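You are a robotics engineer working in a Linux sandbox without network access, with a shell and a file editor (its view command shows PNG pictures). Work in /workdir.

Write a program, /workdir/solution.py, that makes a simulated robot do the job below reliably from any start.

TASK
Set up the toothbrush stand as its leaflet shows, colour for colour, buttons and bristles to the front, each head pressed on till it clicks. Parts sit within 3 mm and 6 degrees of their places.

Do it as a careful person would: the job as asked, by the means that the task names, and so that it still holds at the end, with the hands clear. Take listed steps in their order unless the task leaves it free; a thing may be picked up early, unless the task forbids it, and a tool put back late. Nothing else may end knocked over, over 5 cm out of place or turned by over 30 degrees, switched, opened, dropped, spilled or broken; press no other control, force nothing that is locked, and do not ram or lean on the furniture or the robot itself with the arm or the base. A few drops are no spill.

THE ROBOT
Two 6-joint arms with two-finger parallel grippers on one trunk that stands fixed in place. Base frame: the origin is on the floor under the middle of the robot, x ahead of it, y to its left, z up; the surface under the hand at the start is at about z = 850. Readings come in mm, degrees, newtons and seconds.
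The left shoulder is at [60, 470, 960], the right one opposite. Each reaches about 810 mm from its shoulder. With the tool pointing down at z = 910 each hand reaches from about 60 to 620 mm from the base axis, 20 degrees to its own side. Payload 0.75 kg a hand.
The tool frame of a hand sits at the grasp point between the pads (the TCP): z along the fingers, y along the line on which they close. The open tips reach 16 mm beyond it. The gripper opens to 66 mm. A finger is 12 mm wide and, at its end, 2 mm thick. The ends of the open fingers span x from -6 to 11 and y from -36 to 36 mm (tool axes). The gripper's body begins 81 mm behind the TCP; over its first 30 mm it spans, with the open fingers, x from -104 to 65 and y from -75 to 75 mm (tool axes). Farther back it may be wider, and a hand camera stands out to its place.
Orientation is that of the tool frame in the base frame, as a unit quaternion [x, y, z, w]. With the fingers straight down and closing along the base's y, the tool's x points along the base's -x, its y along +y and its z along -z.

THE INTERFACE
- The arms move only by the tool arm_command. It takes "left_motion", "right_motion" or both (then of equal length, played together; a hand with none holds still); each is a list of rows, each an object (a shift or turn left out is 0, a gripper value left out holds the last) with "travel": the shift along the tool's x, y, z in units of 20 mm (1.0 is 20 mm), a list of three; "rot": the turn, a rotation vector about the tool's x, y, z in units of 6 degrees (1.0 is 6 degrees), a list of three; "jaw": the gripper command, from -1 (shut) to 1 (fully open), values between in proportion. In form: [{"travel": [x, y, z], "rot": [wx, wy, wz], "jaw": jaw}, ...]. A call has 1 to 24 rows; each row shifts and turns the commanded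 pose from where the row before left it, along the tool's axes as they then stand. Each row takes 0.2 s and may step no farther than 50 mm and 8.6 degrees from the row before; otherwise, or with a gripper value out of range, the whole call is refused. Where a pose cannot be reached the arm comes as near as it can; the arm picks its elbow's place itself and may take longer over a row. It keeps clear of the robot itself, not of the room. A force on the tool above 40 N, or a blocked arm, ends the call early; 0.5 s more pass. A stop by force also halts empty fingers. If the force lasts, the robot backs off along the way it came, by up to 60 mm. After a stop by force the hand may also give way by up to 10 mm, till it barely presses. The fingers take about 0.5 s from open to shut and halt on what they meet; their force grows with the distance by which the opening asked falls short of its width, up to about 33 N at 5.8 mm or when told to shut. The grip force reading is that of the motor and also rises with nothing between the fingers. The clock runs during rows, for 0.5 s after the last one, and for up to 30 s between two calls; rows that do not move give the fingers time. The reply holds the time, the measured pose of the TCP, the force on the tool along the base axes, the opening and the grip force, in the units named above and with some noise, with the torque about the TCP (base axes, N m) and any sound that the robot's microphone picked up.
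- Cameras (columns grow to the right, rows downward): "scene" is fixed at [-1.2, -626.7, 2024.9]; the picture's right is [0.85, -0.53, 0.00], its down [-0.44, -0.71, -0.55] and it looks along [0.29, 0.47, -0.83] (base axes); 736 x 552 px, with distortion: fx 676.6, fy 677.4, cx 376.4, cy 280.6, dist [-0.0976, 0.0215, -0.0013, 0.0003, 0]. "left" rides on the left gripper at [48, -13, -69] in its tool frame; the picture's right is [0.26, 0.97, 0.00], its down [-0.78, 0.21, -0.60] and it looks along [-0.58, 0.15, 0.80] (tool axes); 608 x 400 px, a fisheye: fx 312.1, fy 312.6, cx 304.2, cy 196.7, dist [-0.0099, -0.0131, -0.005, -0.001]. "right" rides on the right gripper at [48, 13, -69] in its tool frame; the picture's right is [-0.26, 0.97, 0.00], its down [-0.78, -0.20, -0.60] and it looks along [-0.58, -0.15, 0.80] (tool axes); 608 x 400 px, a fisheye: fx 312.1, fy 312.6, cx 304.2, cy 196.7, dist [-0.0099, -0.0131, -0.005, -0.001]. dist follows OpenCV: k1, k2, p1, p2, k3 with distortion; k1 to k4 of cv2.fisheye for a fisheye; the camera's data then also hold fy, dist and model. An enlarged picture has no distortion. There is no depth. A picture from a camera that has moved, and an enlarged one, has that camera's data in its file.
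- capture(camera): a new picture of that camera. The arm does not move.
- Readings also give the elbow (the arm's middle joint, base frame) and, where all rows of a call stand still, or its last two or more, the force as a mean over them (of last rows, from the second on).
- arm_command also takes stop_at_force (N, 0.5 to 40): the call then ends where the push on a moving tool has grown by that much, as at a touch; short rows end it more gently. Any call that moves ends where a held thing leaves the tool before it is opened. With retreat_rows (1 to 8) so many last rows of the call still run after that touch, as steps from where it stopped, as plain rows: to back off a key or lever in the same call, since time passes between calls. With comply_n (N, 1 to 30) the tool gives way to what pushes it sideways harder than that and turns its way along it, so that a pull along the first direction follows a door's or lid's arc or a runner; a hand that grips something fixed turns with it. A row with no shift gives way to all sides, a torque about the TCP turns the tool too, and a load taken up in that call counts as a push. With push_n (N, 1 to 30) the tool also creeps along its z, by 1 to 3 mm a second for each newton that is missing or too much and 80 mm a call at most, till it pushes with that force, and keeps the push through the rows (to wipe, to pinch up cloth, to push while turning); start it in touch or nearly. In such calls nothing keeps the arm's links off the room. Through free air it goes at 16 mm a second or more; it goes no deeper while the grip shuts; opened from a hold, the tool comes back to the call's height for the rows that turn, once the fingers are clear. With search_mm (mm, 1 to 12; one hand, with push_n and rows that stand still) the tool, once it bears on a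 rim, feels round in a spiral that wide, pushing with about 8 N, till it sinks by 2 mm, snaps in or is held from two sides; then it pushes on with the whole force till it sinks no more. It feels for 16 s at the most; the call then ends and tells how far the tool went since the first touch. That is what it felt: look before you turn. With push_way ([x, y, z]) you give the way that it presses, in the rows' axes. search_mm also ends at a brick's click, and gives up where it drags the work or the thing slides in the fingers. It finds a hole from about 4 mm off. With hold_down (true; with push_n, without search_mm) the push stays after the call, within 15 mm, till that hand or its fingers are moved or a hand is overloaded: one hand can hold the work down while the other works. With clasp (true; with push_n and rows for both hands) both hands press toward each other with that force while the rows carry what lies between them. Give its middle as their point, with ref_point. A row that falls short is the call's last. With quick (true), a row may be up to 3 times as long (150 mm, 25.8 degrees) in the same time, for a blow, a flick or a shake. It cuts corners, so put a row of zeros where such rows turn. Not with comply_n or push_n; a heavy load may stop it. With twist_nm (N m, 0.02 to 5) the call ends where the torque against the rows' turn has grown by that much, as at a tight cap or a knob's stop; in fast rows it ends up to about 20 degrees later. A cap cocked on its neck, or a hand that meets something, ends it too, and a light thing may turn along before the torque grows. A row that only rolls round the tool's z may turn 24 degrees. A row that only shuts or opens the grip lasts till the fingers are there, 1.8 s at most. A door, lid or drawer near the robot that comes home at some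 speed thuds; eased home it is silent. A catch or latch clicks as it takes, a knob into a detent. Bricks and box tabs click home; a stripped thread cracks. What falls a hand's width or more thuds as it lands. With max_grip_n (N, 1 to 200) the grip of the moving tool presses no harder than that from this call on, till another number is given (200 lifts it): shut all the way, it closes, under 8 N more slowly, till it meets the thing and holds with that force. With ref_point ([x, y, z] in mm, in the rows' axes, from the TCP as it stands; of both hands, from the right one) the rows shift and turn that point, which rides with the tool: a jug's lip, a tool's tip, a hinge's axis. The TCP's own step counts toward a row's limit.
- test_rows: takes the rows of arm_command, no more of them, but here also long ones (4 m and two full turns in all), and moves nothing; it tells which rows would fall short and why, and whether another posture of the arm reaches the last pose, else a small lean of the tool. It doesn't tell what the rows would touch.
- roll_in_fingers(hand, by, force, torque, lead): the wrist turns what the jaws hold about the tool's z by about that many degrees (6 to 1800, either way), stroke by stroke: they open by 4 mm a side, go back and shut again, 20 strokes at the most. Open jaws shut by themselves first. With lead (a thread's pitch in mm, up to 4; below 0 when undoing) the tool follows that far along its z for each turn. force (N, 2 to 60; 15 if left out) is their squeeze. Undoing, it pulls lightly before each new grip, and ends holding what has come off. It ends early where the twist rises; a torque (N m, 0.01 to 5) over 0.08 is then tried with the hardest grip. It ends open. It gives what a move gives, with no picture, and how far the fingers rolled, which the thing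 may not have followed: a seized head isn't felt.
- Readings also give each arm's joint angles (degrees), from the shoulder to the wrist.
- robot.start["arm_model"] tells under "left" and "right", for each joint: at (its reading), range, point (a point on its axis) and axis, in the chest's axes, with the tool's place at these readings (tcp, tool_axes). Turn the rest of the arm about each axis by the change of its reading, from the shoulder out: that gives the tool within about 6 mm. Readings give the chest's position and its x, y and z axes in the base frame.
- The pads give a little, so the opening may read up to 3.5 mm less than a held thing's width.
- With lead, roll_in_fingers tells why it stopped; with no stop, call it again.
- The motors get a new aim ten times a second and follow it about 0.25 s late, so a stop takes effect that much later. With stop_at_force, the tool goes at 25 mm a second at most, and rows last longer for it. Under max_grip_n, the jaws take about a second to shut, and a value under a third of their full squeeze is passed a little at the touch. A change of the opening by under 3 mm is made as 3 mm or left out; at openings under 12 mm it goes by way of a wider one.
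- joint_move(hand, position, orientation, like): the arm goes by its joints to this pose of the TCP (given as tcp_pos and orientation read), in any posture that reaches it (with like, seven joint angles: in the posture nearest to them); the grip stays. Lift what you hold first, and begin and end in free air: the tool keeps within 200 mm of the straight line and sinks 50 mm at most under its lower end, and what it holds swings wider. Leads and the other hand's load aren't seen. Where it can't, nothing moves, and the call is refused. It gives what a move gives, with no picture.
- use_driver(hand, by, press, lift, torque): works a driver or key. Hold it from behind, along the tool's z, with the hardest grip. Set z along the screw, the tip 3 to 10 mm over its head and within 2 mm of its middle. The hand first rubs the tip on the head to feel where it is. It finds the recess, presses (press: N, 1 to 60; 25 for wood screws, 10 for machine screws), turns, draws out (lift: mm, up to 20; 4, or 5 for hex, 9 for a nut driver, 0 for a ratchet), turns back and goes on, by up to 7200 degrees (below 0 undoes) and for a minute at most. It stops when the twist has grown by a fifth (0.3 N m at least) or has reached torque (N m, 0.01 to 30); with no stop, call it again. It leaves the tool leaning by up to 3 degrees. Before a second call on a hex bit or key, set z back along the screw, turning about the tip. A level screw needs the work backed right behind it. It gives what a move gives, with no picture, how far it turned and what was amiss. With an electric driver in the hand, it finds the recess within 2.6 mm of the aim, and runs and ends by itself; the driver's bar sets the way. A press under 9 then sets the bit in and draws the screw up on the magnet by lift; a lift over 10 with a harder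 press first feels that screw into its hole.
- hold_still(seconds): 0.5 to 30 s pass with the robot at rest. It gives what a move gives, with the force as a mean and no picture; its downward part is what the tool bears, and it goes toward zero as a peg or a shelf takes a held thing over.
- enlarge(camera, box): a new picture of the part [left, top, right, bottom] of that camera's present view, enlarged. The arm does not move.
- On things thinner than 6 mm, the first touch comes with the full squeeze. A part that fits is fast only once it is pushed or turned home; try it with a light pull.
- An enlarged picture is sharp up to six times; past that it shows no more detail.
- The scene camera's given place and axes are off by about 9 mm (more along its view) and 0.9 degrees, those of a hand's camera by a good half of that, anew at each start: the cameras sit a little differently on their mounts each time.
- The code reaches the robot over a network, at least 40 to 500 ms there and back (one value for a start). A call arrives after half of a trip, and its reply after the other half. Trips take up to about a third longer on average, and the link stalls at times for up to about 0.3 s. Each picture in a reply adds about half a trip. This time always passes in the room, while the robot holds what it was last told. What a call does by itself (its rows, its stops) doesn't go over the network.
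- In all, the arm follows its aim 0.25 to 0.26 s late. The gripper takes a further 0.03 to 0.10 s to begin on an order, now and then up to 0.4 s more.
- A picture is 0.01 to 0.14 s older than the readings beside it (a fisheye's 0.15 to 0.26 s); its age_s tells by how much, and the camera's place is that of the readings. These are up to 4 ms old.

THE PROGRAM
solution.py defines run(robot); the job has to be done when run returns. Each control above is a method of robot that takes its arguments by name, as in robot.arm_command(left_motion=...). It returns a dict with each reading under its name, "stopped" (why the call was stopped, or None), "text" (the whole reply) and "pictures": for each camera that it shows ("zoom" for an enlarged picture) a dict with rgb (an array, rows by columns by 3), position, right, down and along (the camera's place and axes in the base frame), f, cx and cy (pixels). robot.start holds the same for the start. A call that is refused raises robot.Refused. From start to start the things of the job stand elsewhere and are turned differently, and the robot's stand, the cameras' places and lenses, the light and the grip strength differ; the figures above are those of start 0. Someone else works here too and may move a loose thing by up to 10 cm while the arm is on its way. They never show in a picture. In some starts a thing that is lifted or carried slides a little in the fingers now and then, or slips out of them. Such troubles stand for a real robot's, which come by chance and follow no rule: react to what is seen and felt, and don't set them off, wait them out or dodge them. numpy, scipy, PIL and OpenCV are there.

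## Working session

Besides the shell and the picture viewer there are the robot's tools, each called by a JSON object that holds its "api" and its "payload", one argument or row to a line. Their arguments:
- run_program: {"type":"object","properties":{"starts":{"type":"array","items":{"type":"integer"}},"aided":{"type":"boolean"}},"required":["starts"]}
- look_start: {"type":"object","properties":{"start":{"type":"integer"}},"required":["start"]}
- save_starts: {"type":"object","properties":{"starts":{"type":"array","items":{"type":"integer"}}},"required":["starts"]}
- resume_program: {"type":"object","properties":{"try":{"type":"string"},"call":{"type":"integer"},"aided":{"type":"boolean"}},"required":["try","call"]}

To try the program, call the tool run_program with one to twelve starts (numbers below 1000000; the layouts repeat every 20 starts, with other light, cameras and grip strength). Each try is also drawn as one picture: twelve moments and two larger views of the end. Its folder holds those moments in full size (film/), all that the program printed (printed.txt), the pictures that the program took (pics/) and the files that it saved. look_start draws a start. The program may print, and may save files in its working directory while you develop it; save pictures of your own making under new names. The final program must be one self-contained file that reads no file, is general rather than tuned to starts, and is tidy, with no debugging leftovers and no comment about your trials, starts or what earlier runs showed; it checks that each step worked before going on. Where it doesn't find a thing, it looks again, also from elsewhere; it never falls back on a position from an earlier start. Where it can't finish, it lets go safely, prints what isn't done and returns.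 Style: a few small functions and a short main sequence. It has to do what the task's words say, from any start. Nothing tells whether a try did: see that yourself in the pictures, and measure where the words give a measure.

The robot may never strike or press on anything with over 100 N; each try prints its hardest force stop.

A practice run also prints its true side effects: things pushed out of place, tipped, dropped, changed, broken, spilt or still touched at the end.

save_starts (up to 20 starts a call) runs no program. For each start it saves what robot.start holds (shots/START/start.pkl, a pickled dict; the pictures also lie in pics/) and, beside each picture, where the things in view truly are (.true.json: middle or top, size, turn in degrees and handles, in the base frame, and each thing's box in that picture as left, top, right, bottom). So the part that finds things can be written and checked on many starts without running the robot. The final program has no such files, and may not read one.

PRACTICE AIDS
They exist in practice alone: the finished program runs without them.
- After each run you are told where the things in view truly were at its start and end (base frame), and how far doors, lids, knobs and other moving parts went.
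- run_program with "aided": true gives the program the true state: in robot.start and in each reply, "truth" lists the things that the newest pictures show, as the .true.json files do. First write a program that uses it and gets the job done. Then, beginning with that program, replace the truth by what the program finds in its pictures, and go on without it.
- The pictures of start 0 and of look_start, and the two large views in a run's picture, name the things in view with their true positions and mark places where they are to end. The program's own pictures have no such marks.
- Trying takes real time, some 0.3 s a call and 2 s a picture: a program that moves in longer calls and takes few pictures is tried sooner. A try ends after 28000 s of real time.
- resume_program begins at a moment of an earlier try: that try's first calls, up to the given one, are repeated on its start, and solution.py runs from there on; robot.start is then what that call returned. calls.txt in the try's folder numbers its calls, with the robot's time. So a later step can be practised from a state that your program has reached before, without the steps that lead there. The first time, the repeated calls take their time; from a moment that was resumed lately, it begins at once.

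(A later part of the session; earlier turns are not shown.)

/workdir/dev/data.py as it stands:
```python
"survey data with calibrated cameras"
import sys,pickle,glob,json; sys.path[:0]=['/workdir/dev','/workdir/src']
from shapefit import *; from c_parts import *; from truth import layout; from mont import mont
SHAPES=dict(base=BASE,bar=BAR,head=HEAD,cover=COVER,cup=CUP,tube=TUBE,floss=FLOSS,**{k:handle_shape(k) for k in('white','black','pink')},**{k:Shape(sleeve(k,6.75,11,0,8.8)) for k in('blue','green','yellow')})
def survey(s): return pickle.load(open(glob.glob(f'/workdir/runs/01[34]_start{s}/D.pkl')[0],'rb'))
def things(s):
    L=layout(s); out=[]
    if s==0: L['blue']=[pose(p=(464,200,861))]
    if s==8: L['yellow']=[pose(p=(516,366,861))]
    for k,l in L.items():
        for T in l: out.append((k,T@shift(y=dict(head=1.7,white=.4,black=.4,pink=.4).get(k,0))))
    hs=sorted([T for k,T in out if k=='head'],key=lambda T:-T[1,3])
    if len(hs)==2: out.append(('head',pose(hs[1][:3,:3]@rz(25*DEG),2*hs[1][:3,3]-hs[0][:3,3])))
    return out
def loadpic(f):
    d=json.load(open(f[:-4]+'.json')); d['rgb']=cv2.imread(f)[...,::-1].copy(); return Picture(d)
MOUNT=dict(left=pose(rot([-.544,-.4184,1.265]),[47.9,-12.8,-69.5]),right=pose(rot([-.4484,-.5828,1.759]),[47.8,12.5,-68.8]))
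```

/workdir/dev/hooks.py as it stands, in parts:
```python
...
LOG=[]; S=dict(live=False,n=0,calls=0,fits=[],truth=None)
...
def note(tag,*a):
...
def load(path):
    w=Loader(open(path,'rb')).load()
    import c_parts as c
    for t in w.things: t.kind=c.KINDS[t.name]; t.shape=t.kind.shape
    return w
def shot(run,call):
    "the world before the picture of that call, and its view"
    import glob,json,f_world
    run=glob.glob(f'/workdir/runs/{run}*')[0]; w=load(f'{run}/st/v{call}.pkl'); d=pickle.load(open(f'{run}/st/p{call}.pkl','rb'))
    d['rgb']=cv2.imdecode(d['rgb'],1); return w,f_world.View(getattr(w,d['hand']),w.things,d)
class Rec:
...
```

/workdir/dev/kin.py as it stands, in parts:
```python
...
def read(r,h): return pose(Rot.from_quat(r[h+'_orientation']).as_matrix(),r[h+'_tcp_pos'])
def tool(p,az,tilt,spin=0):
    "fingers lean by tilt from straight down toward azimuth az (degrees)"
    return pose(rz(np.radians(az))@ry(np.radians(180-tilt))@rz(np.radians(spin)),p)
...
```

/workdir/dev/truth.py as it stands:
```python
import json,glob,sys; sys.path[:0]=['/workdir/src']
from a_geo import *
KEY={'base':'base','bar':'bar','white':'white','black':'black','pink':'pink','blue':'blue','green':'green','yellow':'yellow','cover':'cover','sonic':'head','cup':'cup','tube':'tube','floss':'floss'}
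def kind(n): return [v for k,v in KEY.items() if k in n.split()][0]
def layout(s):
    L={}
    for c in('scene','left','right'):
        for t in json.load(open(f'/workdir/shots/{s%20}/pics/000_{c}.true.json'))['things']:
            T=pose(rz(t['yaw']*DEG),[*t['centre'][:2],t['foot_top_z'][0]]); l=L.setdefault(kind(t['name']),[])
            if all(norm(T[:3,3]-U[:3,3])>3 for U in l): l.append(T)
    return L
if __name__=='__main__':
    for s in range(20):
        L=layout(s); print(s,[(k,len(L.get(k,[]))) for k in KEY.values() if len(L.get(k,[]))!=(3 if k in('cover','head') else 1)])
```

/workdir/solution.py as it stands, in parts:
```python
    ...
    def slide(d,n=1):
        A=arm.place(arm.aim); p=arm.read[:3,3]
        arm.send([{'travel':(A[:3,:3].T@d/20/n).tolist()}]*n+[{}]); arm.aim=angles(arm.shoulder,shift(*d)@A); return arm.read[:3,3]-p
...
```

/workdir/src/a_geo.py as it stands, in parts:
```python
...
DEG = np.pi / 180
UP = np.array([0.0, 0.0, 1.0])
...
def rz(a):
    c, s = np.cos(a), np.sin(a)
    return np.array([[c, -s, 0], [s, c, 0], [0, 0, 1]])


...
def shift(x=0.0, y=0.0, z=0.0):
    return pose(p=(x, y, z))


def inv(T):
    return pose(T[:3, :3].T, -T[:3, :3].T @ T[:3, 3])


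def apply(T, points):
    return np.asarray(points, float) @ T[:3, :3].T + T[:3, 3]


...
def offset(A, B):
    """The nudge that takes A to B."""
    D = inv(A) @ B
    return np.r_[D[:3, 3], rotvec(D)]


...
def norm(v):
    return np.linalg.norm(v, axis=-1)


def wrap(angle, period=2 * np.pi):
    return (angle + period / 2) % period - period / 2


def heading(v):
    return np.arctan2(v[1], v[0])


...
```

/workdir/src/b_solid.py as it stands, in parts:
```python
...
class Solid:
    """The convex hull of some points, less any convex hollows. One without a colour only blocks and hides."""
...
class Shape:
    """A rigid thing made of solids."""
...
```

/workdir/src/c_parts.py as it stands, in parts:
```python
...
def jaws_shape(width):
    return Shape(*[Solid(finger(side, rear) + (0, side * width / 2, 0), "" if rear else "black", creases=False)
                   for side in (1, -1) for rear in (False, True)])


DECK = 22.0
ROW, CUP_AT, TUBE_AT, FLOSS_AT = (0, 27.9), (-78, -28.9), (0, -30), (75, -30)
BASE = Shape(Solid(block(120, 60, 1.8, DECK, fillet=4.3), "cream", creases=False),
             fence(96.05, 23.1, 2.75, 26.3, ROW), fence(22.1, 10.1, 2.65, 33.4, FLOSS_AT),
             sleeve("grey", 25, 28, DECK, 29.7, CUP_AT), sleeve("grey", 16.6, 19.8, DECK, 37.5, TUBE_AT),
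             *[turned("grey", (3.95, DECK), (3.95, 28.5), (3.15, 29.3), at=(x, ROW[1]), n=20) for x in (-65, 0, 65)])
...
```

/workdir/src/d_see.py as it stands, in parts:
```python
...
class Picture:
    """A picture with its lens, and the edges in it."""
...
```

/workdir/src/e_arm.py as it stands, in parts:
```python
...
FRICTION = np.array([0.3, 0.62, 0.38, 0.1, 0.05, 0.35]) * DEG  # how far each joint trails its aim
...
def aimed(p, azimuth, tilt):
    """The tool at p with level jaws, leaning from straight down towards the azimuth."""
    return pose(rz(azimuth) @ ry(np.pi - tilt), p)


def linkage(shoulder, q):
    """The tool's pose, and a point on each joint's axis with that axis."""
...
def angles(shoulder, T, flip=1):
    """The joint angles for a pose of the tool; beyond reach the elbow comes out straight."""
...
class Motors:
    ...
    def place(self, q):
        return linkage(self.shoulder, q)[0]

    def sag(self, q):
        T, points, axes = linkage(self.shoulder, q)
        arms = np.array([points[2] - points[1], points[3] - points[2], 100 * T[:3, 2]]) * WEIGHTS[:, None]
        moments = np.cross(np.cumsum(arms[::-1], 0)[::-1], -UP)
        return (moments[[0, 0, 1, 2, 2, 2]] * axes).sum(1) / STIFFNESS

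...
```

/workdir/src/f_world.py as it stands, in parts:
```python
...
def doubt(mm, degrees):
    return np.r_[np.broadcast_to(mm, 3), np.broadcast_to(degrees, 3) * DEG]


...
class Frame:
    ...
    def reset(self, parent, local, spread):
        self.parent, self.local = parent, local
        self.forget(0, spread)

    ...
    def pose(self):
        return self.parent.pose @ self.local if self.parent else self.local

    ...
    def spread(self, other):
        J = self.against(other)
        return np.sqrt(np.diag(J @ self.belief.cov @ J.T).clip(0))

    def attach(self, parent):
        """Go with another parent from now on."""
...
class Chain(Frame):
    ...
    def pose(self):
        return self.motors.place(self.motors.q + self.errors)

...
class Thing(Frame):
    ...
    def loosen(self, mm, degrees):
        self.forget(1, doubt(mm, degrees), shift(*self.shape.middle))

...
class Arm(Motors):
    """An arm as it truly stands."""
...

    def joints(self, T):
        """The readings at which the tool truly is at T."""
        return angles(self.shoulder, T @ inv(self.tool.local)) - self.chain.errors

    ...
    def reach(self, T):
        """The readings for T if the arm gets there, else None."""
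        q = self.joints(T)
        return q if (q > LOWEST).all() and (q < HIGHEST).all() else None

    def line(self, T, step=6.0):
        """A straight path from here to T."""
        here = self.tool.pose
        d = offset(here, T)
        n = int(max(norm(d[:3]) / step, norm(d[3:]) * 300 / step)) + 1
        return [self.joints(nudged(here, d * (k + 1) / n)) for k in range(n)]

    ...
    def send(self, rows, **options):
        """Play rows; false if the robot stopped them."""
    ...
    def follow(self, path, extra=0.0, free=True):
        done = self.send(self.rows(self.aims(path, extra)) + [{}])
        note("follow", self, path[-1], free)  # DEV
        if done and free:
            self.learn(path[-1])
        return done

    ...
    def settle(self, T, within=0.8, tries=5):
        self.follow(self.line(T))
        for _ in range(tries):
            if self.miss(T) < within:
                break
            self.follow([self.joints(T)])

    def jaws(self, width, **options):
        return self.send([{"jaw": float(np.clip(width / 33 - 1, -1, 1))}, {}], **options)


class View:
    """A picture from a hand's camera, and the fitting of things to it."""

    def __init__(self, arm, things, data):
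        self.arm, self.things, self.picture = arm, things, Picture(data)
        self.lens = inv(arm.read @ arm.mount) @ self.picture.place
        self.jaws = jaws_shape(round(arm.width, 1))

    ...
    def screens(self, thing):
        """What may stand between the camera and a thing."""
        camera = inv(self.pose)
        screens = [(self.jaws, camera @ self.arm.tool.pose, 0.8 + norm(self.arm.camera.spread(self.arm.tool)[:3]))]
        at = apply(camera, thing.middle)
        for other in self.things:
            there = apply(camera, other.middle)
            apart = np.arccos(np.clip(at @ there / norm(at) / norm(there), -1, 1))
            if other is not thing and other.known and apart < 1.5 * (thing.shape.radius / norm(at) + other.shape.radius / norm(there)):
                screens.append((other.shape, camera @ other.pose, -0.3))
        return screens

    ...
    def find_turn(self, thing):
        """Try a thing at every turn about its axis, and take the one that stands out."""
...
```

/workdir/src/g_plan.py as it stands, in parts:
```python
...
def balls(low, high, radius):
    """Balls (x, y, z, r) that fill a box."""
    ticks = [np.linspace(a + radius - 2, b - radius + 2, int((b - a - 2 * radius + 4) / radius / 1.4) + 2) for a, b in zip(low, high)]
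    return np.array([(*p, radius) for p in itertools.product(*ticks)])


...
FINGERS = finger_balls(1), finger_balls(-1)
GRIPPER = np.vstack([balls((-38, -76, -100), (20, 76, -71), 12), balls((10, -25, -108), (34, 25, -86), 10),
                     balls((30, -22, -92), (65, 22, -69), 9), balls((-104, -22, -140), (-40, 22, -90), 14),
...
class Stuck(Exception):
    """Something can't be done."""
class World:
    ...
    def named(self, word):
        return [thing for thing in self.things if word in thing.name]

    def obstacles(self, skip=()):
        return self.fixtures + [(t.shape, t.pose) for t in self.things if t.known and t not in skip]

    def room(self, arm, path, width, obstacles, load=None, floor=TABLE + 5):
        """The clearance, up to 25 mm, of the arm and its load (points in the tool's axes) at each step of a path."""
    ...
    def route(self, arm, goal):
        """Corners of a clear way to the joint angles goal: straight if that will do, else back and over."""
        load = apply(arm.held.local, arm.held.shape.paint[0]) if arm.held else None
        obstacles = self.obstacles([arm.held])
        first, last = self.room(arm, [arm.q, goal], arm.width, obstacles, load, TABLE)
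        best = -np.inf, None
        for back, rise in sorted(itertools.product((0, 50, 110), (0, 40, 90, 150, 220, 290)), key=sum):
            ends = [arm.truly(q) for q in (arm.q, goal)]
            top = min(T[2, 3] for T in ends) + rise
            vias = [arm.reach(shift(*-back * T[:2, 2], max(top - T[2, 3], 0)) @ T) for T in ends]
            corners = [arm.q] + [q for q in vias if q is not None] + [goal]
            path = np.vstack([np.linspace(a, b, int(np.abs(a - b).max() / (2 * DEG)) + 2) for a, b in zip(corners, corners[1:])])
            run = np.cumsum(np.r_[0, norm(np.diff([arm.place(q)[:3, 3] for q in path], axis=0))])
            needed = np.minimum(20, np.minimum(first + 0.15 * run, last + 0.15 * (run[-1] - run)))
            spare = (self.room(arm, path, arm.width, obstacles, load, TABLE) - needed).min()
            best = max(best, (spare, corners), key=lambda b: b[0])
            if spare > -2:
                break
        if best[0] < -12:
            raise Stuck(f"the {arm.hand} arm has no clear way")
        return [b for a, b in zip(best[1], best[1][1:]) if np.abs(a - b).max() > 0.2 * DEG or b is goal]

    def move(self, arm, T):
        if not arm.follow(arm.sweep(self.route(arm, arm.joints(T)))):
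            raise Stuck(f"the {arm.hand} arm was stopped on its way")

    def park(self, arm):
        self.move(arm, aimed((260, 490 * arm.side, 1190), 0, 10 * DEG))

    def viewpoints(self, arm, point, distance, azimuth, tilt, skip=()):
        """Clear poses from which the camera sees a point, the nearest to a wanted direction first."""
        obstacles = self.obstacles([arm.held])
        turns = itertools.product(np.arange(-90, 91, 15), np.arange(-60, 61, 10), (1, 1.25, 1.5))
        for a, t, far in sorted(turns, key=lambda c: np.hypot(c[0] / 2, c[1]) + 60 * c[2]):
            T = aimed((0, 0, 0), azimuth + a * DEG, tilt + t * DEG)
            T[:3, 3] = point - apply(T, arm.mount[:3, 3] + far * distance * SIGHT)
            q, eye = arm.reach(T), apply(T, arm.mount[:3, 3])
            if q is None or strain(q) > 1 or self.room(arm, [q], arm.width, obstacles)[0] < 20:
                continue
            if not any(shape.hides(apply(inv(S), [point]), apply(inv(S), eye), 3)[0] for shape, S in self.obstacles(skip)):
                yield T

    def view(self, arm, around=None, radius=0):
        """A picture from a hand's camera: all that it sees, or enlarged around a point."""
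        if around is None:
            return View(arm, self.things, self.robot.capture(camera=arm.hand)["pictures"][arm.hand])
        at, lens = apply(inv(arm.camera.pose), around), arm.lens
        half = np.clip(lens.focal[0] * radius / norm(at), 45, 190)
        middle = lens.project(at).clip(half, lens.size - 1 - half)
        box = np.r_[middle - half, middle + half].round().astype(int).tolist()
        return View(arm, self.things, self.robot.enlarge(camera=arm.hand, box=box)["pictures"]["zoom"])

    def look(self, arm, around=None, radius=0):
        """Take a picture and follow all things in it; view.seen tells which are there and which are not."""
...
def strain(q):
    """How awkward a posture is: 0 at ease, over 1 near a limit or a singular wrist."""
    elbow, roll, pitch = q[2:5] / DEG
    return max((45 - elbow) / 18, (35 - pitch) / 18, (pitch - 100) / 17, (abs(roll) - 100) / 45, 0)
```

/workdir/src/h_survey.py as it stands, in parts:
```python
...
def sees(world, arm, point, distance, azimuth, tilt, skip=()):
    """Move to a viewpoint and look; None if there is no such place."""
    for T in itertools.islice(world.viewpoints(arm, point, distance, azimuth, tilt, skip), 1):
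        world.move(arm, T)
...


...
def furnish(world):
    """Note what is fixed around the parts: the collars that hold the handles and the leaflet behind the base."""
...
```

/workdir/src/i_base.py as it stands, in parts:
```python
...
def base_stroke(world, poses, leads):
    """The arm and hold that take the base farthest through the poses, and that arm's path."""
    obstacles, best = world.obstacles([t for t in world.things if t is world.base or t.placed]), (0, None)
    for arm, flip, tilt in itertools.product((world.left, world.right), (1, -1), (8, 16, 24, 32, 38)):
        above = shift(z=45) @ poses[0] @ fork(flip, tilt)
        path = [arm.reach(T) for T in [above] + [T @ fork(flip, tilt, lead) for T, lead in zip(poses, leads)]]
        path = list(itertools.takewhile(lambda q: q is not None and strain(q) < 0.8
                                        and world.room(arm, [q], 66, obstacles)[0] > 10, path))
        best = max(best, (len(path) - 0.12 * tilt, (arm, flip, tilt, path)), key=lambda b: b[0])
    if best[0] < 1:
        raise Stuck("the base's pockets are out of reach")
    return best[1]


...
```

```bash
cd /workdir
python - <<'E'
import re
def sub(f,a,b,n=1):
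    s=open(f).read(); assert s.count(a)>=1,(f,a); open(f,'w').write(s.replace(a,b) if n==0 else s.replace(a,b,n))
sub('src/c_parts.py','''DECK = 22.0''','''BOXES = [((-38, -76, -100), (20, 76, -71), 12), ((10, -25, -108), (34, 25, -86), 10), ((30, -22, -92), (65, 22, -69), 9),
         ((-104, -22, -140), (-40, 22, -90), 14), ((-38, -40, -135), (20, 40, -100), 16), ((-32, -32, -225), (32, 32, -135), 24)]
PALM = Shape(*[Solid(list(itertools.product(*zip(low, high)))) for low, high, _ in BOXES])
DECK = 22.0''')
s=open('src/g_plan.py').read()
a=s.index('GRIPPER = '); b=s.index('RIM = ')
s=s[:a]+'GRIPPER = np.vstack([balls(*box) for box in BOXES])\n'+s[b:]
open('src/g_plan.py','w').write(s)
sub('src/g_plan.py','''    def obstacles(self, skip=()):
        return self.fixtures + [(t.shape, t.pose) for t in self.things if t.known and t not in skip]
''','''    def other(self, arm):
        return self.right if arm is self.left else self.left

    def obstacles(self, skip):
        hands = [part for arm in (self.left, self.right) if arm not in skip for part in arm.parts()]
        return self.fixtures + hands + [(t.shape, t.pose) for t in self.things if t.known and t not in skip]
''')
sub('src/g_plan.py','self.obstacles([arm.held])','self.obstacles([arm, arm.held])',0)
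sub('src/g_plan.py','self.obstacles(skip)):','self.obstacles([arm, *skip])):')
sub('src/g_plan.py','View(arm, self.things,','View(self, arm,',0)
sub('src/f_world.py','''    def __init__(self, arm, things, data):
        self.arm, self.things, self.picture = arm, things, Picture(data)''','''    def __init__(self, world, arm, data):
        self.arm, self.other, self.things, self.picture = arm, world.other(arm), world.things, Picture(data)''')
sub('src/f_world.py','''        at = apply(camera, thing.middle)
        for other''','''        if norm(self.other.tool.pose[:3, 3] - thing.middle) < 250:
            screens += [(shape, camera @ T, 1.2) for shape, T in self.other.parts()]
        at = apply(camera, thing.middle)
        for other''')
sub('src/f_world.py','''    def joints(self, T):''','''    def parts(self):
        return [(PALM, self.tool.pose), (jaws_shape(round(self.width, 1)), self.tool.pose)]

    def joints(self, T):''')
sub('src/f_world.py','''    def jaws(self, width''','''    def slide(self, *shifts, step=2.0):
        """Shift the aim without turning it, which the robot follows far more finely than a turn."""
        A, rows = self.place(self.aim), []
        for d in shifts:
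            n = int(norm(d) / step) + 1
            rows += [{"travel": (A[:3, :3].T @ d / n / 20).tolist()}] * n
        self.aim = angles(self.shoulder, shift(*np.sum(shifts, 0)) @ A)
        return self.send(rows + [{}])

    def poise(self, T, point, within, tries=6):
        """Come down to T again and again, each joint always from the same side, till a point of the hand is in line."""
        q = self.joints(T)
        way = np.sign(q - self.joints(shift(z=5) @ T)) * (1, 1, 1, 0, 0, 0)
        aim = q - self.sag(q) + self.bias + way * FRICTION
        back = np.subtract(*[linkage(self.shoulder, a)[1][3] for a in (aim - 2.6 * way * FRICTION, aim)]) + 6 * UP
        rows = self.rows([angles(self.shoulder, shift(*back) @ self.place(aim))])
        self.send(rows)
        steps = [-back]
        for _ in range(tries):
            self.slide(*steps, step=4)
            miss = apply(self.tool.pose, point) - apply(T, point)
            note("  poise", miss, offset(T, self.tool.pose)[3:] / DEG)  # DEV
            if norm(miss * (1, 1, 0.25)) < within:
                break
            steps = [back - 0.85 * miss, -back]

    def jaws(self, width''')
sub('dev/hooks.py',"f_world.View(getattr(w,d['hand']),w.things,d)","f_world.View(w,getattr(w,d['hand']),d)")
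sub('src/i_base.py','world.obstacles([t for t in world.things if t is world.base or t.placed])','world.obstacles([world.left, world.right] + [t for t in world.things if t is world.base or t.placed])')
E
cat > src/j_pick.py <<'E'
from i_base import *  # DEV

# ---------------------------------------------------------------- bringing a part to its place

class Way:
    """How a sort of part is handled.

    It is gripped at one of the heights and tilts, from one of the sides (azimuth: width), at a depth along the fingers.
    Its fit begins at the height entry over its seat, it is free of all at the height clear, and it is let go at drop.
    """

    def __init__(self, heights, tilts, sides, entry, clear=None, drop=0.0, depth=7.0, squeeze=200):
        self.heights, self.tilts, self.depth, self.squeeze = heights, tilts, depth, squeeze
        self.sides = sides if isinstance(sides, dict) else dict.fromkeys(range(0, 360, 10), sides)
        self.entry, self.clear, self.drop = entry, clear or entry, drop


WAYS = {"bar": Way([12.5], range(0, 41, 5), {0: 44, 180: 44}, 4.3, 8, depth=12),
        "handle": Way([62, 80, 114], range(30, 71, 5), 27.8, 18),
        "ring": Way([4.8], range(20, 56, 5), 22, 9, 29, drop=4, depth=11.5, squeeze=12),
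        "head": Way([16], range(35, 71, 5), 15.3, 20),
        "cover": Way([15], range(20, 61, 5), dict.fromkeys(range(0, 360, 90), 20.6), 21.7, depth=9, squeeze=10),
        "cup": Way([40, 60], range(30, 71, 5), 53, 7.7, squeeze=10),
        "tube": Way([29], range(40, 71, 5), 30.8, 15.5, squeeze=12),
        "floss": Way([30, 38], range(20, 66, 5), {0: 18, 90: 41.8, 180: 18, 270: 41.8}, 11.4, squeeze=20)}
MARGIN = 14  # how much wider than a part the jaws open


def upright(T):
    return pose(rz(heading(T[:, 0])), T[:3, 3])


class Job:
    """A part, the arm that brings it and its seat on a host."""

    def __init__(self, world, arm, thing, host, seat):
        self.world, self.arm, self.thing, self.host, self.seat = world, arm, thing, host, seat
        self.way, self.helper = WAYS[thing.name.split()[-1]], world.other(arm)

    @property
    def goal(self):
        return self.host.pose @ self.seat

    def hand(self, height):
        """The tool's pose that holds the part at a height over its seat."""
        return self.goal @ shift(z=height) @ inv(self.thing.local)

    def plan(self):
        """Choose the grip, and the turn of the part in its seat, that suit both ends of the way best."""
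        world, arm, thing, way = self.world, self.arm, self.thing, self.way
        ends = upright(thing.pose), self.goal @ shift(z=way.drop)
        others = world.obstacles([world.left, world.right, thing, self.host, self.host.parent])

        def grip(height, tilt, side):
            return aimed((0, 0, height), side * DEG, tilt * DEG) @ shift(-2.3, 0, -way.depth)

        @functools.cache
        def posture(end, *hold):
            T = ends[end] @ grip(*hold)
            path = [arm.reach(P) for P in (T, T @ shift(z=-20), T @ shift(z=-45), shift(z=way.clear + 15) @ T)]
            return path, np.inf if any(q is None for q in path) else 3 * max(map(strain, path)) ** 2

        @functools.cache
        def crowding(end, width, *hold):
            path = posture(end, *hold)[0]
            own = [(thing.shape, ends[end]), (self.host.shape, self.host.pose), (BASE, world.base.pose)]
            near, far = world.room(arm, path[:3], width, own).min(), world.room(arm, path, width, others, floor=0).min()
            return 3 * np.exp(-near / 2) + 5 * np.exp(-far / 5)

        choices = []
        for height, tilt, side in itertools.product(way.heights, way.tilts, way.sides):
            for turn in range(0, 360, round(thing.kind.period / DEG) or 10):
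                holds = (0, height, tilt, side), (1, height, tilt, (side + turn) % 360)
                choices.append((sum(posture(*h)[1] for h in holds) + ((tilt - np.mean(way.tilts)) / 40) ** 2, holds, turn))
        best = 14, None, 0
        for cost, holds, turn in sorted(choices):
            if cost > best[0]:
                break
            width = min(way.sides[holds[0][3]] + MARGIN, 66)
            best = min(best, (cost + sum(crowding(h[0], width, *h[1:]) for h in holds), holds, turn), key=lambda b: b[0])
        note("plan", thing.name, round(best[0], 1), best[1:])  # DEV
        if not best[1]:
            raise Stuck(f"there is no room to grip the {thing.name}")
        self.grip, self.width = grip(*best[1][0][1:]), way.sides[best[1][0][3]]
        self.seat = self.seat @ pose(rz(best[2] * DEG))

    def locate(self):
        """Look at the part from near by, and from other sides till it is clear which way it faces."""
        world, arm, thing = self.world, self.arm, self.thing
        for azimuth in (-10, -45, 25):
            view = sees(world, arm, thing.middle, 230, azimuth * arm.side * DEG, 35 * DEG, [thing])
            if not thing.turn_known:
                world.look(arm, thing.middle, thing.shape.radius).find_turn(thing)
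            if thing.turn_known:
                return
        raise Stuck(f"it isn't clear which way the {thing.name} faces")

    def pick(self):
        world, arm, thing = self.world, self.arm, self.thing
        arm.jaws(self.width + MARGIN)
        world.move(arm, upright(thing.pose) @ self.grip @ shift(z=-45))
        for back in (22, 0):
            world.look(arm)
            arm.settle(upright(thing.pose) @ self.grip @ shift(z=-back), 1 + back / 10)
        arm.jaws(0, max_grip_n=self.way.squeeze)
        note("grip", arm.width, self.width)  # DEV
        thing.attach(arm.tool)
        arm.held = thing
        thing.loosen(1, 1.5)
        arm.follow(arm.line(shift(z=35) @ arm.tool.pose))
        world.look(arm)
        note("held", offset(inv(self.grip), thing.local) / doubt(1, 1))  # DEV

    def watch(self):
        """See the part and its seat from both hands."""
        point = apply(self.goal, (0, 0, self.way.entry + 5))
        seen = [self.world.look(arm, point, 25 + self.thing.shape.high[0]).seen for arm in (self.arm, self.helper)]
        note("rel", offset(self.goal, self.thing.pose) / doubt(1, 1), self.thing.spread(self.host) / doubt(1, 1))  # DEV

    def height(self):
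        return offset(self.goal, self.thing.pose)[2]

    def bring(self):
        world, arm, thing = self.world, self.arm, self.thing
        world.move(arm, self.hand(self.way.clear + 20))
        thing.loosen(1.5, 2)
        self.host.loosen(0.3, 0.3)
        world.look(arm)
        azimuth = heading(arm.tool.pose[:, 2]) + arm.side * np.pi / 2
        sees(world, self.helper, apply(self.goal, (0, 0, self.way.entry)), 250, azimuth, 45 * DEG, [thing, self.host])
        self.watch()
        arm.settle(self.hand(self.way.clear + 6), 2)
        arm.settle(self.hand(self.way.entry + 6), 2)

    def enter(self):
        arm, way = self.arm, self.way
        for attempt in range(8):
            self.watch()
            arm.poise(self.hand(way.entry + 3), self.thing.local[:3, 3], 0.45)
            arm.slide(-UP * (self.height() - way.entry + 7))
            note("peck", attempt, offset(self.goal @ shift(z=way.entry), self.thing.pose) / doubt(1, 1), arm.force)  # DEV
            if self.height() < way.entry - 2.5:
                return
            arm.slide(14 * UP, step=4)
            self.thing.loosen(0.3, 0.7)
            self.host.loosen(0.2, 0.2)
        raise Stuck(f"the {self.thing.name} doesn't go in")

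    def seat_it(self):
        arm, way = self.arm, self.way
        arm.slide(-UP * (self.height() - way.drop + (0 if way.drop else 3)))
        note("down", offset(self.goal, self.thing.pose) / doubt(1, 1), arm.force)  # DEV

    def release(self):
        world, arm, thing = self.world, self.arm, self.thing
        arm.follow([arm.q], free=False)
        arm.jaws(self.width + MARGIN)
        thing.attach(self.host)
        thing.reset(self.host, self.seat, doubt(1, 1.5))
        arm.held, thing.placed = None, True
        arm.follow(arm.line(arm.tool.pose @ shift(z=-50)))
        world.look(arm)
        world.look(self.helper, thing.middle, thing.shape.radius + 15)
        note("END", thing.name, offset(self.goal, thing.pose) / doubt(1, 1))  # DEV
        world.park(self.helper)

    def do(self):
        self.locate()
        self.plan()
        self.pick()
        self.bring()
        self.enter()
        self.seat_it()
        self.release()
        note("mark", self.world, self.thing.name)  # DEV


def jobs(world):
    left, right, base = world.left, world.right, world.base
    bar, = world.named("bar")
    yield Job(world, left, bar, base, shift(*ROW, DECK))
    bar.local = bar.local @ pose(rz(np.pi * (bar.local[0, 0] < 0)))
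    handles = [world.named(f"{colour} handle")[0] for colour in ("pink", "black", "white")]
    for handle, x in zip(handles, (65, 0, -65)):
        yield Job(world, left, handle, bar, shift(x))
    for handle, colour in zip(handles, ("green", "yellow", "blue")):
        yield Job(world, left, world.named(f"{colour} ring")[0], handle, shift(z=136))
    heads = sorted(world.named("head"), key=lambda t: t.pose[1, 3])
    for handle, head in zip(handles[::-1], heads):
        yield Job(world, right, head, handle, shift(z=145))
    for head, cover in zip(heads, world.named("cover")):
        yield Job(world, right, cover, head, shift(0, -3.75, 54.3))
    for name, at in (("cup", CUP_AT), ("tube", TUBE_AT), ("floss", FLOSS_AT)):
        yield Job(world, right, world.named(name)[0], base, shift(*at, DECK))
E
cat > tmp/pl.py <<'E'
import sys,time; sys.path[:0]=['/workdir/dev','/workdir/src']
import hooks
from j_pick import *
from truth import layout
w=hooks.load('/workdir/runs/023_start4/st/91.pkl')
for c,y in(('black',-119),('white',-64),('pink',-79)):
    t=w.named(c)[0]; print(c,heading(t.pose[:,0])/DEG); t.local=pose(rz(y*DEG),t.pose[:3,3])
print([(round(heading(t.pose[:,0])/DEG),t.pose[:3,3]) for t in w.named('head')])
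for j in jobs(w):
    t=time.time()
    try: j.plan()
    except Stuck as e: print(e)
    print(hooks.LOG[-1][1:],'%.1fs'%(time.time()-t)); j.thing.reset(j.host,j.seat,doubt(1,1))
E
export OMP_NUM_THREADS=1 OPENBLAS_NUM_THREADS=1; python tmp/pl.py
```

```text
black -89.40562739899327
white -70.09324525417965
pink -77.42742179730864
[(-107, array([ 379.3, -230.5,  854.7])), (-71, array([ 382.6, -290.5,  855.8])), (-43, array([ 386.8, -350.2,  854.7]))]
there is no room to grip the bar
('bar', 14, (None, 0)) 0.1s
('pink handle', np.float64(0.2), (((0, 62, 50, 0), (1, 62, 50, 0)), 0)) 0.7s
('black handle', np.float64(2.4), (((0, 114, 65, 100), (1, 114, 65, 100)), 0)) 1.9s
('white handle', np.float64(0.2), (((0, 62, 50, 0), (1, 62, 50, 0)), 0)) 1.8s
('green ring', np.float64(1.9), (((0, 4.8, 45, 340), (1, 4.8, 45, 10)), 30)) 0.5s
('yellow ring', np.float64(1.0), (((0, 4.8, 40, 340), (1, 4.8, 40, 70)), 90)) 0.7s
('blue ring', np.float64(0.9), (((0, 4.8, 25, 80), (1, 4.8, 25, 0)), 280)) 0.9s
('head', np.float64(2.4), (((0, 16, 40, 150), (1, 16, 40, 150)), 0)) 0.5s
('head', np.float64(1.8), (((0, 16, 45, 140), (1, 16, 45, 140)), 0)) 0.6s
('head', np.float64(1.9), (((0, 16, 45, 180), (1, 16, 45, 180)), 0)) 0.9s
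there is no room to grip the cover
('cover', 14, (None, 0)) 0.0s
('cover', np.float64(1.1), (((0, 15, 45, 90), (1, 15, 45, 180)), 90)) 0.1s
there is no room to grip the cover
('cover', 14, (None, 0)) 0.1s
('cup', np.float64(0.3), (((0, 40, 55, 150), (1, 40, 55, 90)), 300)) 2.5s
('tube', np.float64(2.8), (((0, 29, 60, 270), (1, 29, 60, 90)), 180)) 1.1s
('floss', np.float64(0.7), (((0, 38, 55, 270), (1, 38, 55, 90)), 180)) 0.3s
```

```bash
cd /workdir; cat > tmp/pl2.py <<'E'
import sys,time; sys.path[:0]=['/workdir/dev','/workdir/src']
import hooks
from j_pick import *
w=hooks.load('/workdir/runs/023_start4/st/91.pkl')
bar=w.named('bar')[0]; print(bar.known,bar.pose,w.base.pose)
for p,az in(((360,281,867),-89),((434,-13,884),-86)):
  for t in(0,10,20,30,40):
    q=w.left.joints(aimed(p,az*DEG,t*DEG)); print(t,q/DEG,'%.2f'%strain(q))
for y in(52,-13,-78):
 for az in(4,94):
  for t in(20,40,60):
    q=w.right.joints(aimed((434,y,1086+37),az*DEG,t*DEG)); print(y,az,t,q/DEG,'%.2f'%strain(q))
E
export OMP_NUM_THREADS=1 OPENBLAS_NUM_THREADS=1; python tmp/pl2.py
```

```text
True [[  0.    1.   -0.  362.4]
 [ -1.    0.    0.  281.8]
 [  0.    0.    1.  854.2]
 [  0.    0.    0.    1. ]] [[  0.1   1.   -0.  409.5]
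 [ -1.    0.1  -0.  -12.7]
 [ -0.    0.    1.  850. ]
 [  0.    0.    0.    1. ]]
0 [-32.7  10.4 116.    0.1  53.5  55.9] 0.00
10 [-27.8   8.  120.3 -11.8  47.5  68.6] 0.00
20 [-22.5   6.8 124.1 -26.7  44.1  84.7] 0.00
30 [-17.1   7.2 127.3 -42.9  44.1 102.6] 0.00
40 [-12.    9.2 129.9 -57.6  47.7 119.6] 0.00
0 [-52.7  67.3  11.4   0.1 101.3  33. ] 1.87
10 [-50.8  56.2  33.2  -5.8  82.4  35.2] 0.66
20 [-48.8  46.9  52.8 -13.2  64.8  40.9] 0.00
30 [-46.7  41.6  65.5 -23.9  51.5  50.4] 0.00
40 [-44.7  38.7  75.  -39.8  41.6  65.5] 0.00
52 4 20 [ 58.8  48.5  11.  -15.9 109.7  50.7] 1.89
52 4 40 [ 63.8  49.8  11.  -32.9  97.3  52.1] 1.89
52 4 60 [ 67.8  53.2  11.  -50.6  85.   57.4] 1.89
52 94 20 [ 49.5  48.1  11.   15.6 107.4 -35.8] 1.89
52 94 40 [ 45.1  48.9  11.   30.   92.5 -37.9] 1.89
52 94 60 [ 41.5  36.5  42.5  50.4  66.4 -56.5] 0.14
-13 4 20 [ 55.3  46.1  11.  -15.3 111.2  46.9] 1.89
-13 4 40 [ 60.6  39.7  25.9 -31.5  91.7  52.5] 1.06
-13 4 60 [ 65.   27.   58.5 -54.   70.1  73.5] 0.00
-13 94 20 [ 45.1  46.   11.   17.  110.5 -39. ] 1.89
-13 94 40 [ 40.   36.2  32.3  32.5  87.3 -46.2] 0.71
-13 94 60 [ 35.7  24.8  62.   55.8  66.  -67.4] 0.00
-78 4 20 [ 51.1  40.8  16.2 -14.2 110.3  43.3] 1.60
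-78 4 40 [ 56.7  20.4  58.8 -30.8  78.3  56.6] 0.00
-78 4 60 [ 61.4  14.   78.4 -55.7  63.2  77.6] 0.00
-78 94 20 [ 39.8  43.7  11.   18.6 113.9 -42.8] 1.89
-78 94 40 [ 33.9  22.9  54.8  35.5  82.7 -56.2] 0.00
-78 94 60 [ 28.9  16.9  74.2  59.2  69.2 -75.4] 0.00
```

```bash
cd /workdir; python - <<'E'
def sub(f,a,b,n=1):
    s=open(f).read(); assert s.count(a)>=1,(f,a); open(f,'w').write(s.replace(a,b) if n==0 else s.replace(a,b,n))
f='src/j_pick.py'
sub(f,'''squeeze=200):
        self.heights, self.tilts, self.depth, self.squeeze = heights, tilts, depth, squeeze''','''back=0.0, squeeze=200):
        self.heights, self.tilts, self.depth, self.back, self.squeeze = heights, tilts, depth, back, squeeze''')
sub(f,'''Way([12.5], range(0, 41, 5), {0: 44, 180: 44}, 4.3, 8, depth=12)''','''Way([13], range(30, 56, 5), {0: 44, 180: 44}, 4.3, 8, depth=12, back=42)''')
sub(f,'''return aimed((0, 0, height), side * DEG, tilt * DEG) @ shift(-2.3, 0, -way.depth)''','''return pose(rz(side * DEG)) @ aimed((-way.back, 0, height), 0, tilt * DEG) @ shift(-2.3, 0, -way.depth)''')
E
cat > dev/fake.py <<'E'
"a world laid out from the truth"
import sys; sys.path[:0]=['/workdir/dev','/workdir/src']
import hooks
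from j_pick import *
from data import things
def fake(s):
    w=hooks.load('/workdir/runs/023_start4/st/91.pkl'); w.fixtures=[]
    for arm in(w.left,w.right): arm.chain.errors*=0; arm.tool.local=np.eye(4)
    for t in w.things: t.known=False
    for k,T in things(s):
        n=k+' handle' if k in('white','black','pink') else k+' ring' if k in('blue','green','yellow') else k
        t=next(t for t in w.things if t.name==n and not t.known); t.reset(None,T,doubt(1,1)); t.known=True
    furnish(w); return w
E
cat > tmp/pl3.py <<'E'
import sys; sys.path[:0]=['/workdir/dev']
from fake import *
for s in range(20):
    w=fake(s); hs=[t.pose[:3,3] for t in w.named('handle')]; bar=w.named('bar')[0].pose
    print(s,'site',w.site[:2].round(),'base',w.base.pose[:2,3],round(heading(w.base.pose[:,0])/DEG),'bar',bar[:2,3],round(heading(bar[:,0])/DEG),'handles',[tuple(apply(inv(bar),h)[:2].round().astype(int).tolist()) for h in hs],'gap %.0f'%(2*(min(h[1] for h in hs)-46-w.site[1])),[t.name for t in w.things if not t.known])
E
export OMP_NUM_THREADS=1 OPENBLAS_NUM_THREADS=1; python tmp/pl3.py
```

```text
0 site [363.  -1.] base [383.  60.] 175 bar [320. 288.] -94 handles [(10, 74), (78, 74), (-58, 75)] gap 320 []
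1 site [359. -22.] base [393.  -8.] 17 bar [316. 264.] -92 handles [(9, 74), (78, 74), (-59, 74)] gap 320 []
2 site [455.  94.] base [453.  38.] -6 bar [411. 382.] -85 handles [(10, 74), (79, 74), (-58, 75)] gap 340 []
3 site [404. -60.] base [438. -42.] 163 bar [360. 235.] -92 handles [(9, 75), (78, 75), (-59, 74)] gap 338 []
4 site [404. -15.] base [444.  -1.] 111 bar [360. 281.] -89 handles [(9, 74), (78, 75), (-59, 74)] gap 348 []
5 site [359.  43.] base [387.  44.] 59 bar [317. 349.] -96 handles [(10, 74), (79, 74), (-58, 74)] gap 347 []
6 site [413.  -6.] base [446.  58.] -180 bar [369. 292.] -88 handles [(9, 74), (78, 75), (-59, 73)] gap 353 []
7 site [459. -13.] base [496. -10.] -143 bar [416. 268.] -94 handles [(10, 74), (78, 74), (-58, 74)] gap 304 []
8 site [411.  27.] base [456.  -4.] 15 bar [367. 306.] -89 handles [(10, 74), (79, 75), (-58, 74)] gap 312 []
9 site [401.  29.] base [451.  47.] 171 bar [357. 309.] -88 handles [(9, 74), (78, 75), (-59, 73)] gap 317 []
10 site [412.  -7.] base [523.  18.] 92 bar [381.  32.] 72 handles [(245, 15), (180, -6), (310, 36)] gap 325 []
11 site [364.  83.] base [466.  63.] -93 bar [320. 119.] 101 handles [(238, -122), (171, -109), (305, -135)] gap 357 []
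12 site [364.  43.] base [390.  86.] 10 bar [314. 315.] 92 handles [(12, -81), (-56, -82), (80, -80)] gap 345 []
13 site [407. -12.] base [429. -38.] -27 bar [364. 283.] -92 handles [(10, 74), (79, 73), (-58, 74)] gap 336 []
14 site [405.  46.] base [437.  -2.] 12 bar [361. 347.] -91 handles [(11, 75), (79, 74), (-57, 74)] gap 350 []
15 site [ 359. -105.] base [422. -93.] -59 bar [316. 196.] -93 handles [(9, 74), (77, 74), (-59, 74)] gap 348 []
16 site [363.  36.] base [384.  -4.] 16 bar [318. 328.] -82 handles [(36, 71), (104, 65), (-32, 76)] gap 304 []
17 site [404.  -9.] base [425. -14.] 109 bar [361. 277.] -93 handles [(10, 74), (78, 75), (-58, 74)] gap 316 []
18 site [366. -21.] base [377.  19.] 162 bar [321. 285.] -89 handles [(10, 75), (79, 75), (-58, 74)] gap 366 []
19 site [405.  42.] base [443.  54.] 81 bar [361. 336.] -89 handles [(9, 74), (78, 75), (-59, 74)] gap 343 []
```

```bash
cd /workdir; python - <<'E'
def sub(f,a,b,n=1):
    s=open(f).read(); assert s.count(a)>=1,(f,a); open(f,'w').write(s.replace(a,b) if n==0 else s.replace(a,b,n))
f='src/j_pick.py'
sub(f,"shift(z=way.clear + 15) @ T)","shift(z=way.clear - way.drop + 10) @ T)")
sub(f,'''        if not best[1]:
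            raise Stuck(f"there is no room to grip the {thing.name}")
        self.grip, self.width = grip(*best[1][0][1:]), way.sides[best[1][0][3]]
        self.seat = self.seat @ pose(rz(best[2] * DEG))
''','''        if best[1]:
            self.grip, self.width = grip(*best[1][0][1:]), way.sides[best[1][0][3]]
            self.seat = self.seat @ pose(rz(best[2] * DEG))
            self.chosen = best[1]  # DEV
        return best[0]
''')
sub(f,"range(20, 61, 5), dict","range(30, 61, 5), dict")
sub(f,'Way([15], ','Way([17], ')
E
cat > tmp/pl3.py <<'E'
import sys; sys.path[:0]=['/workdir/dev']
from fake import *
def trial(s,f):
    w=fake(s); hs=[t.pose[:3,3] for t in w.named('handle')]; hx=w.site[0]+30; half=min(h[1] for h in hs)-46-w.site[1]
    ext=np.abs(apply(pose(rz(f*DEG)),BASE.points)).max(0); play=max(half-ext[1]-12,0)
    p=(hx-150+ext[0],np.clip(-25,w.site[1]-play,w.site[1]+play),TABLE); w.base.reset(None,pose(rz(f*DEG),p),doubt(1,1))
    out=[]
    def do(arm,ts,host,seat):
        js=[Job(w,arm,t,host,seat) for t in ts if not t.placed]; cs=[j.plan() for j in js]; j=js[int(np.argmin(cs))]; c=min(cs)
        out.append('%s%.1f'%(j.thing.name[0],c)+('(%d,%d)'%(j.chosen[1][2],wrap((j.chosen[1][3]+f)*DEG)/DEG+.5) if c<14 and VERB else ''))
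        j.thing.reset(host,seat,doubt(1,1)); j.thing.placed=True; return j.thing
    bar=do(w.left,w.named('bar'),w.base,shift(*ROW,DECK))
    H=[do(w.left,w.named(c+' handle'),bar,shift(x)) for c,x in(('pink',65),('black',0),('white',-65))]
    for h,c in zip(H,('green','yellow','blue')): do(w.left,w.named(c),h,shift(z=136))
    out.append('|'); D=[do(w.right,w.named('head'),h,shift(z=145)) for h in H[::-1]]
    for h in D: do(w.right,w.named('cover'),h,shift(0,-3.75,54.3))
    out.append('|')
    for n,at in(('cup',CUP_AT),('tube',TUBE_AT),('floss',FLOSS_AT)): do(w.right,w.named(n),w.base,shift(*at,DECK))
    print(s,f,np.round(p[:2]),*out,flush=True); hooks.LOG.clear()
VERB=len(sys.argv)>3
for s in eval(sys.argv[1]):
    for f in eval(sys.argv[2]): trial(s,f)
E
export OMP_NUM_THREADS=1 OPENBLAS_NUM_THREADS=1; (python tmp/pl3.py "[4,2,15]" "[-90,-75,-60,-45]" v > tmp/a.txt &  python tmp/pl3.py "[7,11,14]" "[-90,-75,-60,-45]" v > tmp/b.txt; wait); cat tmp/a.txt tmp/b.txt
```

```text
4 -90 [344. -25.] b2.1(50,-89) p0.2(50,-89) b1.8(40,10) w0.2(50,-89) g0.9(40,-79) y0.6(35,-9) b0.6(30,-89) | h1.9(45,10) h2.2(50,-19) h2.3(35,70) c0.4(40,90) c0.4(45,0) c6.4(30,90) | c0.3(55,0) t2.1(60,10) f0.7(55,0)
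4 -75 [372. -25.] b3.4(50,-74) p0.2(50,-104) b3.5(30,-104) w0.2(50,-134) g1.0(40,-64) y0.6(30,-74) b0.6(30,-74) | h1.9(45,15) h2.2(50,-4) h2.3(35,85) c0.6(50,15) c0.4(45,15) c6.5(30,15) | c0.3(55,15) t2.1(60,25) f0.7(55,15)
4 -60 [395. -25.] b8.7(45,-59) p0.2(50,-89) b3.5(30,-89) w0.2(50,-119) g1.2(45,-59) y0.6(30,-59) b0.6(30,-59) | h1.9(45,30) h2.2(50,10) h2.3(35,100) c0.3(45,30) c0.4(45,30) c14.0 | c0.3(55,30) t2.5(60,30) f2.0(60,30)
4 -45 [410. -25.] b8.5(45,-44) p0.2(50,-74) b3.5(30,-74) w0.2(50,-104) g1.2(45,-44) y0.6(30,-44) b0.6(30,-44) | h1.9(45,45) h2.2(50,25) h2.4(40,95) c0.3(40,45) c0.4(45,45) c14.0 | c0.4(55,15) t3.7(40,85) f3.2(30,135)
2 -90 [395.  56.] b1.9(50,-89) p0.2(50,-89) b1.3(35,10) w0.2(50,-89) g0.6(30,-79) y0.6(35,-9) b0.6(30,-89) | h5.5(50,70) h2.1(45,50) h1.9(45,10) c14.0 c1.8(50,90) c1.3(40,90) | c0.6(60,20) t1.0(50,30) f0.5(50,90)
2 -75 [423.  66.] b1.9(50,-74) p0.2(50,-84) b1.3(35,25) w0.2(50,-74) g0.6(35,-74) y0.6(35,5) b0.6(30,-74) | h6.2(55,55) h2.2(45,65) h1.9(45,15) c14.0 c14.0 c0.8(50,15) | c0.3(55,25) t1.1(45,35) f0.5(50,105)
2 -60 [446.  68.] b4.2(50,-59) p0.2(50,-79) b3.0(35,30) w0.2(50,-89) g0.6(35,-59) y0.6(30,-59) b0.6(30,-59) | h6.6(55,60) h3.0(50,50) h2.5(50,20) c14.0 c14.0 c1.5(50,30) | c0.3(55,30) t1.4(40,50) f0.6(50,120)
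2 -45 [461.  61.] b14.0 p0.2(50,-14) b4.4(35,5) w0.2(50,-74) g0.7(35,-44) y0.6(30,-44) b0.6(30,-44) | h4.1(50,55) h3.6(50,65) h2.6(50,35) c14.0 c3.8(55,45) c3.6(55,45) | c0.4(50,35) t1.2(55,85) f1.9(40,45)
15 -90 [299. -63.] b6.9(45,-89) p0.2(50,-99) b1.7(65,10) w0.2(50,-29) g1.0(40,-79) y0.6(30,-89) b0.6(30,-89) | h1.9(45,0) h1.9(45,0) h1.9(45,30) c0.4(45,0) c0.4(30,90) c1.4(50,90) | c0.3(55,0) t0.8(50,20) f0.5(50,90)
15 -75 [327. -74.] b14.0 p0.2(50,-84) b3.7(35,-104) w0.2(50,-134) g1.3(45,-74) y0.6(30,-64) b0.6(30,-74) | h1.9(45,15) h1.9(45,15) h1.9(45,65) c0.4(45,15) c0.4(45,15) c1.4(50,105) | c0.3(55,15) t1.0(55,25) f0.5(50,105)
15 -60 [350. -76.] b10.5(45,-59) p0.2(50,-79) b3.1(30,-89) w0.2(50,-119) g1.5(45,-59) y0.6(35,-59) b0.6(30,-59) | h1.9(45,30) h1.9(45,30) h1.9(45,70) c0.4(45,30) c0.4(40,30) c1.4(50,120) | c0.3(55,30) t1.6(55,80) f0.5(50,120)
15 -45 [365. -68.] b5.7(50,-44) p0.2(50,-34) b3.1(30,-74) w0.2(50,15) g1.3(45,-44) y0.6(30,-44) b0.6(30,-44) | h1.9(45,45) h1.9(45,35) h1.9(45,85) c0.4(45,45) c0.3(40,45) c1.5(50,45) | c0.4(55,15) t1.1(50,85) f0.5(50,135)
7 -90 [399. -25.] b3.3(50,-89) p0.2(50,-89) b3.5(40,0) w0.2(50,-89) g1.8(50,-29) y0.6(40,-19) b0.6(30,-89) | h2.1(45,20) h2.2(50,-9) h2.4(40,50) c1.7(50,90) c0.4(40,90) c0.7(30,90) | c0.5(45,10) t2.2(55,0) f0.7(55,0)
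7 -75 [427. -23.] b4.0(45,-74) p0.2(50,-74) b4.4(35,-64) w0.2(50,-104) g2.5(45,-64) y0.7(40,-74) b0.6(30,-74) | h2.0(45,25) h2.2(50,-4) h2.4(40,65) c3.1(55,15) c0.4(45,15) c0.9(35,15) | c0.5(45,5) t2.2(55,15) f0.7(55,15)
7 -60 [450. -21.] b6.5(45,-59) p0.2(50,-29) b4.4(35,-49) w0.2(50,-89) g4.1(45,-49) y0.6(35,-59) b0.6(30,-59) | h2.0(45,40) h2.2(50,10) h2.4(40,80) c0.6(50,30) c0.4(45,30) c1.2(50,30) | c0.4(45,-9) t1.5(55,80) f1.9(60,120)
7 -45 [465. -25.] b7.8(45,-44) p0.2(50,-24) b4.4(35,-34) w0.2(50,-84) g4.5(50,-44) y0.6(35,-44) b0.6(30,-44) | h2.0(45,55) h2.2(50,25) h3.3(50,85) c0.3(45,45) c0.4(45,45) c1.2(50,45) | c0.4(45,5) t1.4(55,95) f3.0(40,45)
11 -90 [304.  37.] b14.0 p0.2(50,-119) b1.4(30,10) w0.2(50,-89) g0.6(30,-89) y0.6(35,-9) b0.6(30,-89) | h2.1(45,30) h2.5(50,0) h4.2(50,130) c1.1(45,90) c0.5(35,90) c11.8(30,90) | c0.3(55,10) t0.8(50,20) f0.7(55,0)
11 -75 [332.  47.] b14.0 p0.2(50,-104) b1.4(30,25) w0.2(50,-104) g0.6(30,-74) y0.6(35,5) b0.6(30,-74) | h2.1(45,45) h2.2(50,5) h7.4(55,-14) c9.4(55,105) c0.9(50,15) c12.7(30,15) | c0.3(55,15) t0.9(50,35) f0.5(50,105)
11 -60 [355.  49.] b14.0 p0.2(50,-89) b1.8(30,-99) w0.2(50,-89) g0.6(30,-59) y0.6(35,20) b0.6(30,-59) | h1.9(45,40) h2.1(45,20) h7.4(55,0) c3.5(55,30) c0.8(45,30) c14.0 | c0.3(55,30) t1.4(55,30) f0.5(50,120)
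11 -45 [370.  42.] b3.2(30,-44) p0.2(50,-14) b1.8(30,-84) w0.2(50,-84) g0.6(30,-44) y0.6(35,-124) b0.6(30,-44) | h1.9(45,45) h2.1(45,35) h7.4(55,15) c0.6(50,45) c0.7(45,45) c14.0 | c0.3(55,35) t1.2(50,95) f0.5(50,135)
14 -90 [345.   2.] b1.9(50,-89) p0.2(50,-89) b1.3(35,10) w0.2(50,-89) g0.7(35,-89) y0.6(35,-9) b0.6(30,-89) | h2.0(45,30) h2.0(45,10) h1.9(45,-9) c0.9(45,90) c1.4(30,90) c1.9(30,90) | c0.3(55,0) t1.2(55,10) f0.5(50,90)
14 -75 [373.  13.] b2.7(50,-74) p0.2(50,-104) b2.4(30,15) w0.2(50,-104) g0.6(35,-74) y0.6(35,5) b0.6(30,-74) | h2.0(45,25) h2.0(45,45) h1.9(45,5) c6.4(55,15) c2.2(50,15) c2.1(30,15) | c0.3(55,15) t1.2(55,25) f0.5(50,105)
14 -60 [396.  15.] b7.3(50,-59) p0.2(50,-29) b3.6(30,-89) w0.2(50,-89) g0.6(35,-59) y0.6(30,-59) b0.6(30,-59) | h1.9(45,40) h2.0(45,60) h1.9(45,20) c1.0(50,30) c2.2(50,30) c4.5(30,30) | c0.3(55,30) t1.7(55,30) f0.5(50,120)
14 -45 [411.   8.] b13.5(40,-44) p0.2(50,-14) b3.6(30,-74) w0.2(50,-94) g0.8(40,-44) y0.6(30,-44) b0.6(30,-44) | h1.9(45,45) h2.0(45,75) h1.9(45,35) c0.4(45,45) c2.2(40,45) c7.0(50,45) | c0.4(55,15) t2.5(55,95) f1.2(40,135)
```

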